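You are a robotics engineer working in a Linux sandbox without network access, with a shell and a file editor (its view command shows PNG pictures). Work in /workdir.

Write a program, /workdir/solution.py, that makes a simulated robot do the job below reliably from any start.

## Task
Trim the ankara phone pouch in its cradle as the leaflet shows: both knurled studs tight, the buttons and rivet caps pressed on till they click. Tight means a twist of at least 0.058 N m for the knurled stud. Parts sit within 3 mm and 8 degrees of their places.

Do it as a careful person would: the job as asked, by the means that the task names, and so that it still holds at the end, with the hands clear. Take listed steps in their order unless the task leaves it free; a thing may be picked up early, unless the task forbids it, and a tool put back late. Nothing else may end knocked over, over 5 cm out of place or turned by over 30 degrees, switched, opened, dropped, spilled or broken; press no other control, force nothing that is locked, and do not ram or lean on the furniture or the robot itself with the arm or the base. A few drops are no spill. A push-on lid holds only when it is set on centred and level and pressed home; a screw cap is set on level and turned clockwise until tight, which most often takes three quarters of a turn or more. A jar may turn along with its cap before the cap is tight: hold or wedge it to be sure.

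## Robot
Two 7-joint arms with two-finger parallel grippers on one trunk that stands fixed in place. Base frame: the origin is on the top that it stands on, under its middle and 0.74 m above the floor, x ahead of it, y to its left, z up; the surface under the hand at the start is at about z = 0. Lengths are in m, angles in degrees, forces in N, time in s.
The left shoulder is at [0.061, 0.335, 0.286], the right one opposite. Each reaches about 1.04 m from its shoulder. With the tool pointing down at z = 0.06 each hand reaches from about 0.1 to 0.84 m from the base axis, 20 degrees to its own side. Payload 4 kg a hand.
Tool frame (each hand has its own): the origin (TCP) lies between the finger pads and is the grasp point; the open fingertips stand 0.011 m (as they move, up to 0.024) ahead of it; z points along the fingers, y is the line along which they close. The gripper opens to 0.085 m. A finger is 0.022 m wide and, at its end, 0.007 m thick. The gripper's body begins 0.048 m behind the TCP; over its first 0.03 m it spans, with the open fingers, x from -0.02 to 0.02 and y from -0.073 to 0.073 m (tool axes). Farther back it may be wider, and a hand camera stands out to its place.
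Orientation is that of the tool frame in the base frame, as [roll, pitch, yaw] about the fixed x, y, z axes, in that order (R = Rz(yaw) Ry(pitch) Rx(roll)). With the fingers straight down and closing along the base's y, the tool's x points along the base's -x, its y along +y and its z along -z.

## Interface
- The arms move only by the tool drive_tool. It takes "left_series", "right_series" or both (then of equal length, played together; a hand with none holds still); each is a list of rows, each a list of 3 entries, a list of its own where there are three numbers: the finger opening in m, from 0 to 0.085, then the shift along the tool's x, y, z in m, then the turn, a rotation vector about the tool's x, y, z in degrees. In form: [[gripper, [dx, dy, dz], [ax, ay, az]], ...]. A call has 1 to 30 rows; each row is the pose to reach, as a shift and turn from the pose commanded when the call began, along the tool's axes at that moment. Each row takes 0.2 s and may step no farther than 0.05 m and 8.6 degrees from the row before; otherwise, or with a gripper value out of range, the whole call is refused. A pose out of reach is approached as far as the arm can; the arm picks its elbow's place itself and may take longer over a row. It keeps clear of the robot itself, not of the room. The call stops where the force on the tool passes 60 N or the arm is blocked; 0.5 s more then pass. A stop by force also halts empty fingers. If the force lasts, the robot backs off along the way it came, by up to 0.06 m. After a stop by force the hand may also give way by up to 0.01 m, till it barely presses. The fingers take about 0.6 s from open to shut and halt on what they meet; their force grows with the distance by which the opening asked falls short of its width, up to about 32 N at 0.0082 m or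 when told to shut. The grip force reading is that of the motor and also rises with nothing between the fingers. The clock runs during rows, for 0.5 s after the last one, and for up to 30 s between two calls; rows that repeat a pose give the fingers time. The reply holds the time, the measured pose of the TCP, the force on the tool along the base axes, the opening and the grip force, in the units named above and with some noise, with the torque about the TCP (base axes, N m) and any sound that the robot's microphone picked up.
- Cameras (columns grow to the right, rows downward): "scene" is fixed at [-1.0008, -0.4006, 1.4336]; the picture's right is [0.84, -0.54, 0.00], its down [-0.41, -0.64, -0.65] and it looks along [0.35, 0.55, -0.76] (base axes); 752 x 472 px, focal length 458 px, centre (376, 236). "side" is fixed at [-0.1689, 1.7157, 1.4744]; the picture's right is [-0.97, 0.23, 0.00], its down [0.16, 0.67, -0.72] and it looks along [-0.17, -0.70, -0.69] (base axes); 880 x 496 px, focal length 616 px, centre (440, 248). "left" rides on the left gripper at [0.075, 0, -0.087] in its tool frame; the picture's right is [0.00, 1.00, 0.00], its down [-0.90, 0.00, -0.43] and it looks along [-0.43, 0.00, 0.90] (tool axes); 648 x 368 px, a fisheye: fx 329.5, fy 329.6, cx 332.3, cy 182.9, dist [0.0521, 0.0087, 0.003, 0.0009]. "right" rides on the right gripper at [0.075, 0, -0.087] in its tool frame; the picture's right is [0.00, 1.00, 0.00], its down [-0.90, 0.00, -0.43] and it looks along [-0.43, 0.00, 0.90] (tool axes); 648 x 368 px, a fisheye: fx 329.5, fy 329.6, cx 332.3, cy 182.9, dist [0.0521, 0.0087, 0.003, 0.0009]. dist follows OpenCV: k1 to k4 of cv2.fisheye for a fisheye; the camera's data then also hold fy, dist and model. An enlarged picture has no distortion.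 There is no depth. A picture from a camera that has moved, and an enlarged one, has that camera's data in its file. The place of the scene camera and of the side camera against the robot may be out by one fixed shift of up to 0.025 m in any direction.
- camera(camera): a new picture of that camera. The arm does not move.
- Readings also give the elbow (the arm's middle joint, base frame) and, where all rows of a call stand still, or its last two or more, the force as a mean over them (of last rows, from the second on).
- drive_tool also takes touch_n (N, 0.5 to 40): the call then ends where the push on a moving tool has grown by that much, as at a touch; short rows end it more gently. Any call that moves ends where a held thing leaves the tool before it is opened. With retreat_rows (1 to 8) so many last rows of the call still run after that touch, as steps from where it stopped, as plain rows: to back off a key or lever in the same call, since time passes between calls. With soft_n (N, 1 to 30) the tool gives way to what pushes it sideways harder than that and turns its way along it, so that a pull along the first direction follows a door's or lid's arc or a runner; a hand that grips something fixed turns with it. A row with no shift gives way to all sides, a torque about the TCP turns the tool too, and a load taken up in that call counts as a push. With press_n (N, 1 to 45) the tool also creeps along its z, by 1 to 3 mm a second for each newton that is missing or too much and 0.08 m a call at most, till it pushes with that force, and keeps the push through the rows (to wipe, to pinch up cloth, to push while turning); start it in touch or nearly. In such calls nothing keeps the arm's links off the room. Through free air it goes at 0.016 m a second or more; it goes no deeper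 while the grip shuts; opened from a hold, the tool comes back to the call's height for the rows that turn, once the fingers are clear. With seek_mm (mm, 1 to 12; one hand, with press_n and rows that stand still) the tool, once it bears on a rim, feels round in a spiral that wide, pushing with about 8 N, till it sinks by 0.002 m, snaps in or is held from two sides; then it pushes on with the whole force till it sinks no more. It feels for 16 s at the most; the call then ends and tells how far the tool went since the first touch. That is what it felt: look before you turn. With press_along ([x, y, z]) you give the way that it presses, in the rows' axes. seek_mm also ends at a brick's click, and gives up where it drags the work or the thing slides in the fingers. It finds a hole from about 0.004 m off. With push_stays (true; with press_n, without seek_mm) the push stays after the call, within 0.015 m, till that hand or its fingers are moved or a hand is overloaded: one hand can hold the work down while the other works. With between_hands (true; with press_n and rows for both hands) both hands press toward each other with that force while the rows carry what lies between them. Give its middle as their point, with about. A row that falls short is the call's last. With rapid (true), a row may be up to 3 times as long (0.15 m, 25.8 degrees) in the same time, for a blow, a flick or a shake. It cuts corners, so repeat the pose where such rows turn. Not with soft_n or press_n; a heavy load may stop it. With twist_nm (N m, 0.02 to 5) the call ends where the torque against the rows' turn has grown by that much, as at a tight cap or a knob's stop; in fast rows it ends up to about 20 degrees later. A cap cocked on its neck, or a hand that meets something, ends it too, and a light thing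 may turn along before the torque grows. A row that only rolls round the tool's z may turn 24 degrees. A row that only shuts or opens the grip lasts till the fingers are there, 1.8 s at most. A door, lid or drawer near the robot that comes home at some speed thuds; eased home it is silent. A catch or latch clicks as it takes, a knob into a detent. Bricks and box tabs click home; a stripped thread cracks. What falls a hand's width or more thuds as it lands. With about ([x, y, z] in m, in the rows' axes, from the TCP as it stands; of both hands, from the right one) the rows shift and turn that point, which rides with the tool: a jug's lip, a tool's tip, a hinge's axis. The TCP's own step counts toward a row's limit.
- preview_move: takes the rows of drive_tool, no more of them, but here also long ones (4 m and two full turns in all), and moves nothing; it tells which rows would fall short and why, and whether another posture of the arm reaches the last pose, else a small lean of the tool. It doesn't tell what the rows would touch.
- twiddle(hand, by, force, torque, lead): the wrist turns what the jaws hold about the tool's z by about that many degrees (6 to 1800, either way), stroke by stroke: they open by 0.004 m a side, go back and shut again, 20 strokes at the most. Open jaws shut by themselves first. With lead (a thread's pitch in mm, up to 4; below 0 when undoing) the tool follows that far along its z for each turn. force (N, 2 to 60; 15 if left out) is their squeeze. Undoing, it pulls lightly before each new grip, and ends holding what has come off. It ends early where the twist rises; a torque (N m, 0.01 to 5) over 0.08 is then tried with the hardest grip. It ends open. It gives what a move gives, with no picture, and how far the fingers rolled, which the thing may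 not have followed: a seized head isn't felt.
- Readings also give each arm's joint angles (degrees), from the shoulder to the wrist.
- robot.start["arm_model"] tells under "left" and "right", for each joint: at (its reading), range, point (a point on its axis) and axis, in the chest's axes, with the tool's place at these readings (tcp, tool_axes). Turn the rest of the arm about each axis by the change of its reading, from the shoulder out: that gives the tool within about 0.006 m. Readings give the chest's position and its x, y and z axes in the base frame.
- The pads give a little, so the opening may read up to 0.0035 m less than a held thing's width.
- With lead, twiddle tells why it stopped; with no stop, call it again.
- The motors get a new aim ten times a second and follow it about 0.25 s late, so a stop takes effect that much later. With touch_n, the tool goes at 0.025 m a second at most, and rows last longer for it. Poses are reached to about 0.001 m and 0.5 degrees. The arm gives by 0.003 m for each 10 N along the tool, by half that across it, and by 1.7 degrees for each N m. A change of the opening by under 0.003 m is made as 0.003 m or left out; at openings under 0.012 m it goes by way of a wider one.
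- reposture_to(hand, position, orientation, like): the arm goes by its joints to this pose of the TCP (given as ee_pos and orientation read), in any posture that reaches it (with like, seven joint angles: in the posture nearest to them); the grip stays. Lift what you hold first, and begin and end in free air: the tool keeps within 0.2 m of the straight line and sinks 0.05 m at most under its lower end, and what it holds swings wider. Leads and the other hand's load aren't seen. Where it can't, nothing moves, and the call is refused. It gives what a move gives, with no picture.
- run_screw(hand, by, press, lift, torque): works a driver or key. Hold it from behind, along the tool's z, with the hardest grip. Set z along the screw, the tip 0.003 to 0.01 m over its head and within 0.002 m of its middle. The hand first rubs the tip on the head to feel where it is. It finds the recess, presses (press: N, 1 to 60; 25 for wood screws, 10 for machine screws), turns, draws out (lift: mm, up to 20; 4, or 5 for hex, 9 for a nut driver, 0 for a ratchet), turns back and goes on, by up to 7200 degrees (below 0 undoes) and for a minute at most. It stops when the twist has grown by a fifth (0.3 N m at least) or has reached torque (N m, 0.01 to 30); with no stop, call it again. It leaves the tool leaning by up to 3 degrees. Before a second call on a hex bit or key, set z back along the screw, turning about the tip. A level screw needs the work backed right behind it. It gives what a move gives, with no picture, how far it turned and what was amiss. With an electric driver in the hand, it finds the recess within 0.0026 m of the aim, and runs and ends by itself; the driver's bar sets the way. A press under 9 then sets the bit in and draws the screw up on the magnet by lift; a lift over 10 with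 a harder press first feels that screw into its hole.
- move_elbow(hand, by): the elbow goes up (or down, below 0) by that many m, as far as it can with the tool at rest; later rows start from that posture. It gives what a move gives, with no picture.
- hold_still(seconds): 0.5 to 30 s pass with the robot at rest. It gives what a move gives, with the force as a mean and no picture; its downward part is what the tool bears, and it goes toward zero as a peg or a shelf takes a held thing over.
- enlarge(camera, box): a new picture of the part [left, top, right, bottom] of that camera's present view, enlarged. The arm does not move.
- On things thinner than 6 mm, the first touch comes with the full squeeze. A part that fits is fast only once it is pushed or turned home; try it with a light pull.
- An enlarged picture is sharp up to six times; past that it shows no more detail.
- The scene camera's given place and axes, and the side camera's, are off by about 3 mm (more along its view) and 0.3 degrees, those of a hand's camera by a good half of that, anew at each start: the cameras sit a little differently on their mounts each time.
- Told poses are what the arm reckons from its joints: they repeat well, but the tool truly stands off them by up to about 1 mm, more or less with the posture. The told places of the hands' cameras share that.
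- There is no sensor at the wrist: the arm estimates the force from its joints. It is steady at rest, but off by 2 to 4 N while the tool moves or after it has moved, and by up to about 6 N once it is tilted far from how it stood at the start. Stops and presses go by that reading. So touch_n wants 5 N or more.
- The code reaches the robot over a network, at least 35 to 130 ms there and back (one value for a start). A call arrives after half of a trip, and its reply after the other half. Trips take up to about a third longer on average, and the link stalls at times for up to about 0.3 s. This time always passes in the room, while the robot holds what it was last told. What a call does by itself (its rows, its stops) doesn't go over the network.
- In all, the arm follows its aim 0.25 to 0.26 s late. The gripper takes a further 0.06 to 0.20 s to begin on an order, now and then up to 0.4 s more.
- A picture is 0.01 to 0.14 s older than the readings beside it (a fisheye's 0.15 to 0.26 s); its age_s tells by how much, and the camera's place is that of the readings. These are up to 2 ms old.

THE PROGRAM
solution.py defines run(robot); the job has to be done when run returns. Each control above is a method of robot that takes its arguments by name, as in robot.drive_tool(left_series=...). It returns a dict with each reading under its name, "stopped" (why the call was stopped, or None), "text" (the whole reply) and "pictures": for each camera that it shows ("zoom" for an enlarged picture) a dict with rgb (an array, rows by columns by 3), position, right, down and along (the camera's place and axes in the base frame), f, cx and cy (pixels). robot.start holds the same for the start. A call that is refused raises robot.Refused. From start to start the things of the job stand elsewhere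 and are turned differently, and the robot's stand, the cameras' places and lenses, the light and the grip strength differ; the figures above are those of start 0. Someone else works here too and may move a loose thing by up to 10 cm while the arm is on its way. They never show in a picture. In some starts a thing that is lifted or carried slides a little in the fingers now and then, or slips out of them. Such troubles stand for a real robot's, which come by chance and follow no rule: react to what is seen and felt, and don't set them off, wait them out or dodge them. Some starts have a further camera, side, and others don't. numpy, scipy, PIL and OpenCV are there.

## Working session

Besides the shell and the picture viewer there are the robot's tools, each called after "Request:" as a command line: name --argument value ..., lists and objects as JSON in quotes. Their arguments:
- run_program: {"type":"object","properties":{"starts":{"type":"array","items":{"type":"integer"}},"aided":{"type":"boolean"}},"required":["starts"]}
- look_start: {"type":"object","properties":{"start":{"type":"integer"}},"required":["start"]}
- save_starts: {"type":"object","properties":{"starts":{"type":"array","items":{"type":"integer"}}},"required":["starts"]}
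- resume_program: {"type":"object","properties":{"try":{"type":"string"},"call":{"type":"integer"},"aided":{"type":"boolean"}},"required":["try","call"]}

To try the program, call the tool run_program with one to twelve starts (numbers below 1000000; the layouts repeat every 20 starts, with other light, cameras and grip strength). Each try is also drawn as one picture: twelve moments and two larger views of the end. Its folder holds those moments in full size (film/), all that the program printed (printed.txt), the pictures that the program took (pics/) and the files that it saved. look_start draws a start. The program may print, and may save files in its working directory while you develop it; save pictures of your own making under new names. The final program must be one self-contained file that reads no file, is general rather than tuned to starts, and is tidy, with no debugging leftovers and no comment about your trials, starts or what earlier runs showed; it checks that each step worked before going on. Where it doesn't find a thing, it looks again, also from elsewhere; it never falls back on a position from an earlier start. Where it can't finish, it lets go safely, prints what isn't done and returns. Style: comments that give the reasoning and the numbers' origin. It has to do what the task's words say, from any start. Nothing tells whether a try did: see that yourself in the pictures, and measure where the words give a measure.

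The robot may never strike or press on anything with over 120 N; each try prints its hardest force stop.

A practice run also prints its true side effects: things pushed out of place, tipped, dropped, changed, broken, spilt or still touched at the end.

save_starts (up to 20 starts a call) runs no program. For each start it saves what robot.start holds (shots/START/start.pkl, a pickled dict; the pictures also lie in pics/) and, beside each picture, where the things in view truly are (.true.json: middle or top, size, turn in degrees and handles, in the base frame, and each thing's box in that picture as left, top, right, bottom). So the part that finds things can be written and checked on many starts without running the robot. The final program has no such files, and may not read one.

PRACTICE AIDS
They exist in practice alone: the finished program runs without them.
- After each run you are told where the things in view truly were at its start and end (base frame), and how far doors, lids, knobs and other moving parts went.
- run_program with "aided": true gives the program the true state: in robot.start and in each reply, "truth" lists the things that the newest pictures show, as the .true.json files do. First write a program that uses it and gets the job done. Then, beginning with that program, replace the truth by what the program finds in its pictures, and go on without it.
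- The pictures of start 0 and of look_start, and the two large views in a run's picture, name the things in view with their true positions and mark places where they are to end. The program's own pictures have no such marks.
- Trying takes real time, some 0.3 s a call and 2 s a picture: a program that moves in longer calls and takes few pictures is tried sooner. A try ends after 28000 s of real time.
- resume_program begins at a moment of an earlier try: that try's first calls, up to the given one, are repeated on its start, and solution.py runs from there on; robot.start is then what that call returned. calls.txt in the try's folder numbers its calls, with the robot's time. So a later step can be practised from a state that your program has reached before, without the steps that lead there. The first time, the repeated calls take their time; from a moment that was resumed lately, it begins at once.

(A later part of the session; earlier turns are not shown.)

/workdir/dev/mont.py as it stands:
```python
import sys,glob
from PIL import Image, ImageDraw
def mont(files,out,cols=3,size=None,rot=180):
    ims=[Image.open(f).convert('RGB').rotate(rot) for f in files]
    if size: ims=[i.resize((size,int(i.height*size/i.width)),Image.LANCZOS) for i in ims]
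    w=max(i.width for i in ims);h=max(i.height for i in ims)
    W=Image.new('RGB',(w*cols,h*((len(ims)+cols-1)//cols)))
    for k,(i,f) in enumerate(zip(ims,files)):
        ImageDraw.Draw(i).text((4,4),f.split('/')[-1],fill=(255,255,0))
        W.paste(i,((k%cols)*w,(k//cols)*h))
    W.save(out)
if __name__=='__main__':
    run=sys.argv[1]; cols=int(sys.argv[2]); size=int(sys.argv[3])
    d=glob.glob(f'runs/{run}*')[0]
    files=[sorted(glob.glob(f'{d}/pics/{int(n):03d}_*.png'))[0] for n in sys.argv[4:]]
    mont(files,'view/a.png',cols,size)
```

```bash
cd /workdir; cut -c1-330 runs/009_start0/printed.txt | sed 's/ M \[[^]]*\]//; s/stopped in row.*//' | head -42; python3 dev/mont.py 009 4 400 $(ls runs/009_start0/pics/*zoom.png | xargs -n1 basename | cut -c1-3 | tail -19 | head -16)
```

```text
tw 0.2 359.5 [0.3361, 0.0965, 0.0584] [179.9, 0.4, 100.7] [0.6, 1.3, -0.8] [-0.24, 0.14, -0.13] 0.0232 8.4 ['fingers rolled: 60.0', 'strokes: 2', 'stopped: the twist at the wrist rose to the torque asked for'] [([0.336, 0.097, 0.037], -54.0), ([0.301, 0.15, 0.025], -91.0)]
   -> [([0.336, 0.097, 0.037], -54.0), ([0.301, 0.15, 0.025], -91.0)]
tw 0.3 368.4 [0.3352, 0.0968, 0.0588] [179.7, 0.0, 10.8] [0.1, 0.8, -1.7] [-0.12, -0.04, -0.23] 0.022 -56.1 ['fingers rolled: 90.0', 'strokes: 2'] [([0.336, 0.097, 0.037], -55.0), ([0.302, 0.15, 0.025], -91.0)]
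   -> [([0.336, 0.097, 0.037], -55.0), ([0.302, 0.15, 0.025], -91.0)]
tw 0.6 376.5 [0.3354, 0.0974, 0.0588] [-179.8, -0.3, -79.0] [1.1, 1.3, -2.2] [-0.17, 0.23, -0.14] 0.0224 -122.6 ['fingers rolled: 90.0', 'strokes: 2'] [([0.336, 0.096, 0.037], -55.0), ([0.302, 0.15, 0.025], -91.0)]
   -> [([0.336, 0.096, 0.037], -55.0), ([0.302, 0.15, 0.025], -91.0)]
hover 383.7 [0.2772, 0.4157, 0.0835] [179.8, -13.9, -179.9] F [1.8, 0.0, 3.4] gap 0.0328 0.0 q [12.7, 27.5, 38.6, 132.2, -17.1, 39.9, -141.1] None
   TRUE [('orange', [0.272, 0.415, 0.022], -90.0, 0), ('folded', [0.16, 0.715, 0.009], -96.0, 0)]
grip 386.3 [0.2773, 0.4155, 0.0419] [179.8, -13.9, -179.9] F [2.8, 1.2, 2.0] gap 0.0208 31.8 q [7.9, 34.2, 32.9, 133.8, -23.9, 32.0, -135.7] None
   TRUE [('orange', [0.272, 0.416, 0.053], -90.0, 1), ('folded', [0.16, 0.715, 0.009], -96.0, 0)]
set 395.0 [0.3083, 0.1592, 0.0534] [179.8, -14.0, -179.9] F [2.7, 0.3, 3.8] gap 0.0208 31.2 q [58.9, 39.5, 44.3, 122.5, -41.5, 50.3, -165.3] 
     ['
   TRUE [('orange', [0.303, 0.159, 0.033], -90.0, 1)]
press 397.6 [0.3084, 0.1592, 0.053] [180.0, -14.0, 180.0] F [-1.0, 3.4, 34.0] gap 0.0208 31.5 q [58.7, 39.5, 44.2, 122.6, -41.7, 50.2, -164.9] None
   TRUE [('orange', [0.303, 0.159, 0.033], -90.0, 1)]
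   TRUE [('orange', [0.303, 0.159, 0.033], -90.0, 0), ('stiffe', [0.302, 0.15, 0.025], -91.0, 0)]
hover 401.7 [0.3778, 0.341, 0.0696] [-179.9, -4.1, 179.8] F [2.2, -1.0, 1.1] gap 0.06 0.0 q [34.1, 35.5, 50.8, 126.3, -41.0, 41.8, -134.0] None
   TRUE [('dotted', [0.377, 0.34, 0.019], -90.0, 0)]
grip 404.7 [0.3781, 0.3395, 0.0308] [-180.0, -3.7, -179.8] F [-0.1, -1.0, 11.9] gap 0.048 17.2 q [29.6, 40.0, 44.2, 128.0, -49.2, 35.6, -128.0] None
   TRUE [('dotted', [0.376, 0.34, 0.045], -90.0, 1)]
set 408.8 [0.3032, 0.2075, 0.0493] [-180.0, -4.2, 179.8] F [1.1, -0.4, 3.1] gap 0.048 16.3 q [58.9, 34.4, 47.2, 135.6, -49.8, 34.5, -150.8] 
     ['
   TRUE [('dotted', [0.302, 0.208, 0.037], -90.0, 1)]
   TRUE [('dotted', [0.303, 0.207, 0.029], -91.0, 0), ('stiffe', [0.302, 0.149, 0.025], -91.0, 0)]
hover 412.7 [0.4076, 0.4165, 0.0842] [-179.9, -0.2, 180.0] F [-0.9, -2.1, 1.7] gap 0.026 0.0 q [21.8, 34.6, 50.8, 122.0, -40.7, 42.4, -124.0] None
   TRUE [('rivet ', [0.407, 0.415, 0.021], -90.0, 0), ('rivet ', [0.352, 0.415, 0.021], -90.0, 0)]
grip 415.4 [0.4067, 0.4157, 0.0422] [179.9, -0.1, 180.0] F [2.7, 0.4, 0.8] gap 0.014 31.5 q [17.3, 39.3, 44.3, 124.1, -48.5, 35.9, -117.7] None
   TRUE [('rivet ', [0.407, 0.416, 0.052], -90.0, 0), ('rivet ', [0.352, 0.415, 0.021], -90.0, 0)]
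set 422.5 [0.3371, 0.2081, 0.0608] [179.9, -0.1, 180.0] F [2.1, -0.5, 1.3] gap 0.014 31.6 q [59.5, 33.3, 49.3, 133.2, -48.6, 33.6, -151.9] 
     ['
   TRUE [('rivet ', [0.338, 0.208, 0.04], -90.0, 0), ('rivet ', [0.352, 0.415, 0.021], -90.0, 0)]
press 425.2 [0.3375, 0.2082, 0.0552] [-179.9, 0.0, -180.0] F [-2.5, -0.3, 33.5] gap 0.014 31.8 q [58.2, 33.9, 47.8, 133.5, -50.6, 32.5, -150.1] None
   TRUE [('rivet ', [0.338, 0.208, 0.036], -90.0, 0), ('rivet ', [0.352, 0.415, 0.021], -90.0, 0)]
   TRUE [('rivet ', [0.338, 0.208, 0.037], -90.0, 0), ('rivet ', [0.352, 0.415, 0.021], -90.0, 0), ('stiffe', [0.303, 0.151, 0.025], -91.0, 0)]
hover 430.2 [0.3546, 0.4164, 0.0735] [-179.9, -8.0, 179.8] F [1.5, -1.1, 1.8] gap 0.026 0.1 q [22.5, 36.6, 52.6, 124.7, -36.4, 45.2, -124.8] None
   TRUE [('rivet ', [0.338, 0.208, 0.037], -90.0, 0), ('rivet ', [0.352, 0.415, 0.021], -90.0, 0)]
grip 433.2 [0.3546, 0.4153, 0.0345] [180.0, -7.8, -179.9] F [0.3, 0.0, 9.7] gap 0.014 29.2 q [18.4, 41.3, 46.7, 126.3, -43.4, 39.3, -120.0] None
   TRUE [('rivet ', [0.338, 0.208, 0.037], -90.0, 0), ('rivet ', [0.352, 0.415, 0.049], -90.0, 1)]
set 438.5 [0.2722, 0.2093, 0.0564] [180.0, -7.9, -179.9] F [0.7, 0.2, 4.0] gap 0.014 29.1 q [61.5, 33.4, 49.8, 137.3, -47.1, 38.1, -153.0] 
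     ['
   TRUE [('rivet ', [0.338, 0.208, 0.037], -90.0, 0), ('rivet ', [0.27, 0.209, 0.043], -90.0, 1)]
press 441.2 [0.2723, 0.2092, 0.056] [-179.9, -7.6, -179.9] F [-3.0, 1.4, 36.2] gap 0.014 29.1 q [61.3, 33.2, 49.5, 137.7, -47.6, 37.5, -152.5] None
```

View /workdir/view/a.png

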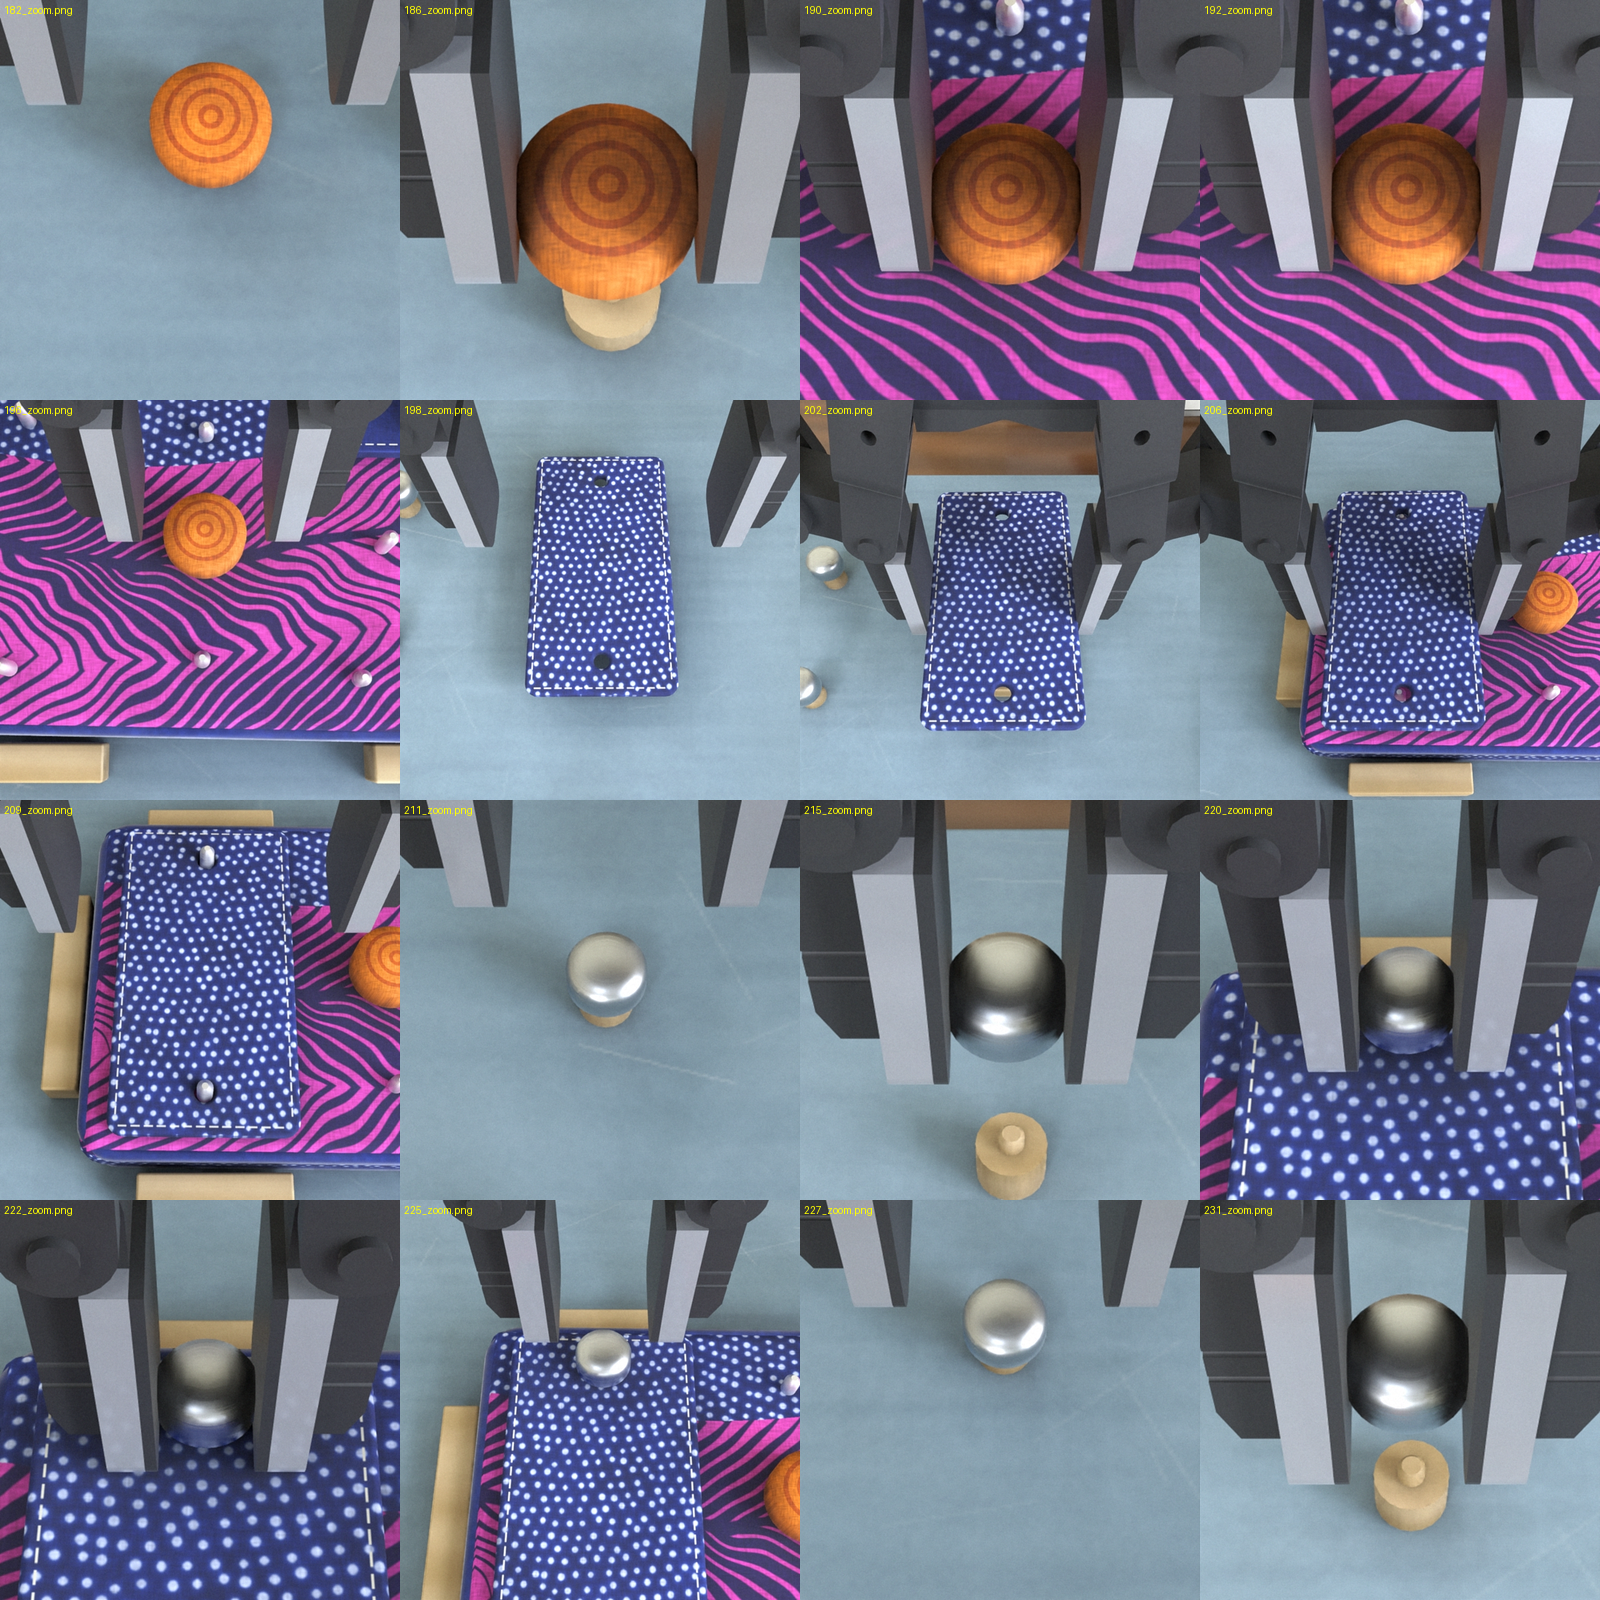

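```bash
cd /workdir
mkdir -p dev/src; cat > dev/src/00_head.py <<'EOF'
import math

import cv2
import numpy as np
from scipy.optimize import least_squares, minimize
from scipy.spatial.transform import Rotation

MM = 0.001
UP = np.array([0.0, 0.0, 1.0])
EOF
cat > dev/collect.py <<'EOF'
import pickle
DOWN = np.diag([-1.0, 1.0, -1.0])
def turn(axis, degrees): return Rotation.from_euler(axis, degrees, degrees=True).as_matrix()
def attitude(yaw, lean): return turn('z', yaw) @ turn('y', lean) @ DOWN
class Hand:
    def __init__(s, robot, side):
        s.robot, s.side, s.last = robot, side, robot.start
        s.p = np.array(s.read('ee_pos')); s.yaw = s.lean = 0.0; s.gap = 0.085
    def read(s, k): return s.last[f'{s.side}_{k}']
    def move(s, p, yaw=None, lean=None, gap=None, hold=0):
        a = np.r_[s.p, s.yaw, s.lean]; b = np.r_[p, s.yaw if yaw is None else yaw, s.lean if lean is None else lean]
        s.gap = s.gap if gap is None else gap
        n = max(1, math.ceil(np.linalg.norm((b-a)[:3])/0.045), math.ceil(np.linalg.norm((b-a)[3:])/8.3))
        path = [a+(b-a)*k/n for k in range(1, n+1)] + [b]*hold
        for i in range(0, len(path), 20):
            R = attitude(s.yaw, s.lean)
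            rows = [[s.gap, (R.T@(q[:3]-s.p)).tolist(), Rotation.from_matrix(R.T@attitude(*q[3:])).as_rotvec(degrees=True).tolist()] for q in path[i:i+20]]
            s.last = s.robot.drive_tool(**{s.side+'_series': rows})
            q = path[i:i+20][-1]; s.p, s.yaw, s.lean = q[:3], q[3], q[4]
        e = np.array(s.read('ee_pos'))-s.p
        print(s.side, np.round(s.p,3), s.yaw, s.lean, 'err', np.round(e*1000,1), s.read('joint angles'), s.last['stopped'])
        if np.linalg.norm(e) > 0.002: s.p = s.p+e
def run(robot):
    LOG = []
    L, R = Hand(robot,'left'), Hand(robot,'right')
    def shot(h, tag, box=None):
        r = robot.enlarge(camera=h.side, box=box) if box else robot.camera(camera=h.side)
        pic = dict(r['pictures']['zoom' if box else h.side]); pic['rgb'] = cv2.imencode('.png', pic['rgb'])[1]
        LOG.append(dict(tag=tag, side=h.side, pic=pic, tcp=h.read('ee_pos'), rpy=h.read('orientation'), gap=h.gap, truth=r.get('truth')))
        return r
    T = {}
    def survey(h):
        for r in [shot(h,'survey'), shot(h,'surveyz',[40,0,340,230]), shot(h,'surveyz',[324,0,624,230])]:
            for t in r['truth']: T[(t['name'],tuple(t['centre']))] = t
    for h, y, leans in [(L,0.45,(-8,22)),(R,0.1,(-8,22)),(R,-0.15,(22,-8))]:
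        for lean in leans:
            h.move([0.33,y,0.3], lean=lean, hold=2); survey(h)
    def aim(h, t, yaw, lean, d):
        h.move(np.array(t)-attitude(yaw,lean)@(np.array([0.075,0,-0.087])+d*np.array([-0.431,0,0.902])), yaw, lean, hold=3)
    P = [t for t in T.values() if 'phone' in t['name']][0]['centre']
    L.move([0.36,0.62,0.3],0,0)
    for t in T.values():
        if any(k in t['name'] for k in ('strap','tab','large','stud')):
            c=t['centre']; d=math.hypot(c[0]-0.06,c[1]+0.33)
            if d<0.27 or d>0.7 or c[0]<0.15: continue
            aim(R,c,0,0,0.19); shot(R,t['name'],[252,103,412,263])
    for yaw, d, dy in [(0,0.19,0.03),(0,0.24,-0.03),(-90,0.2,0),(-180,0.2,0)]:
        aim(R,np.add(P,[0,dy,0]),yaw,0,d); shot(R,'pouch',[202,40,462,300])
        robot.hold_still(seconds=0.5); shot(R,'pouch2',[202,40,462,300])
    R.move([0.35,-0.3,0.25],-90,0)
    for yaw, d, dy, lean in [(0,0.24,0.03,10),(-90,0.22,0,0),(-180,0.22,0,-10)]:
        aim(L,np.add(P,[0,dy,0]),yaw,lean,d); shot(L,'pouch',[202,40,462,300])
    for t in T.values():
        if any(k in t['name'] for k in ('covered','rivet','band')):
            aim(L,t['centre'],-180,-14 if 'covered' in t['name'] else 0,0.19); shot(L,t['name'],[222,73,442,293] if 'band' in t['name'] else [252,103,412,263])
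    pickle.dump(LOG, open('log.pkl','wb'))
EOF
cat dev/src/00_head.py dev/collect.py > solution.py
```

```text
(no output)
```

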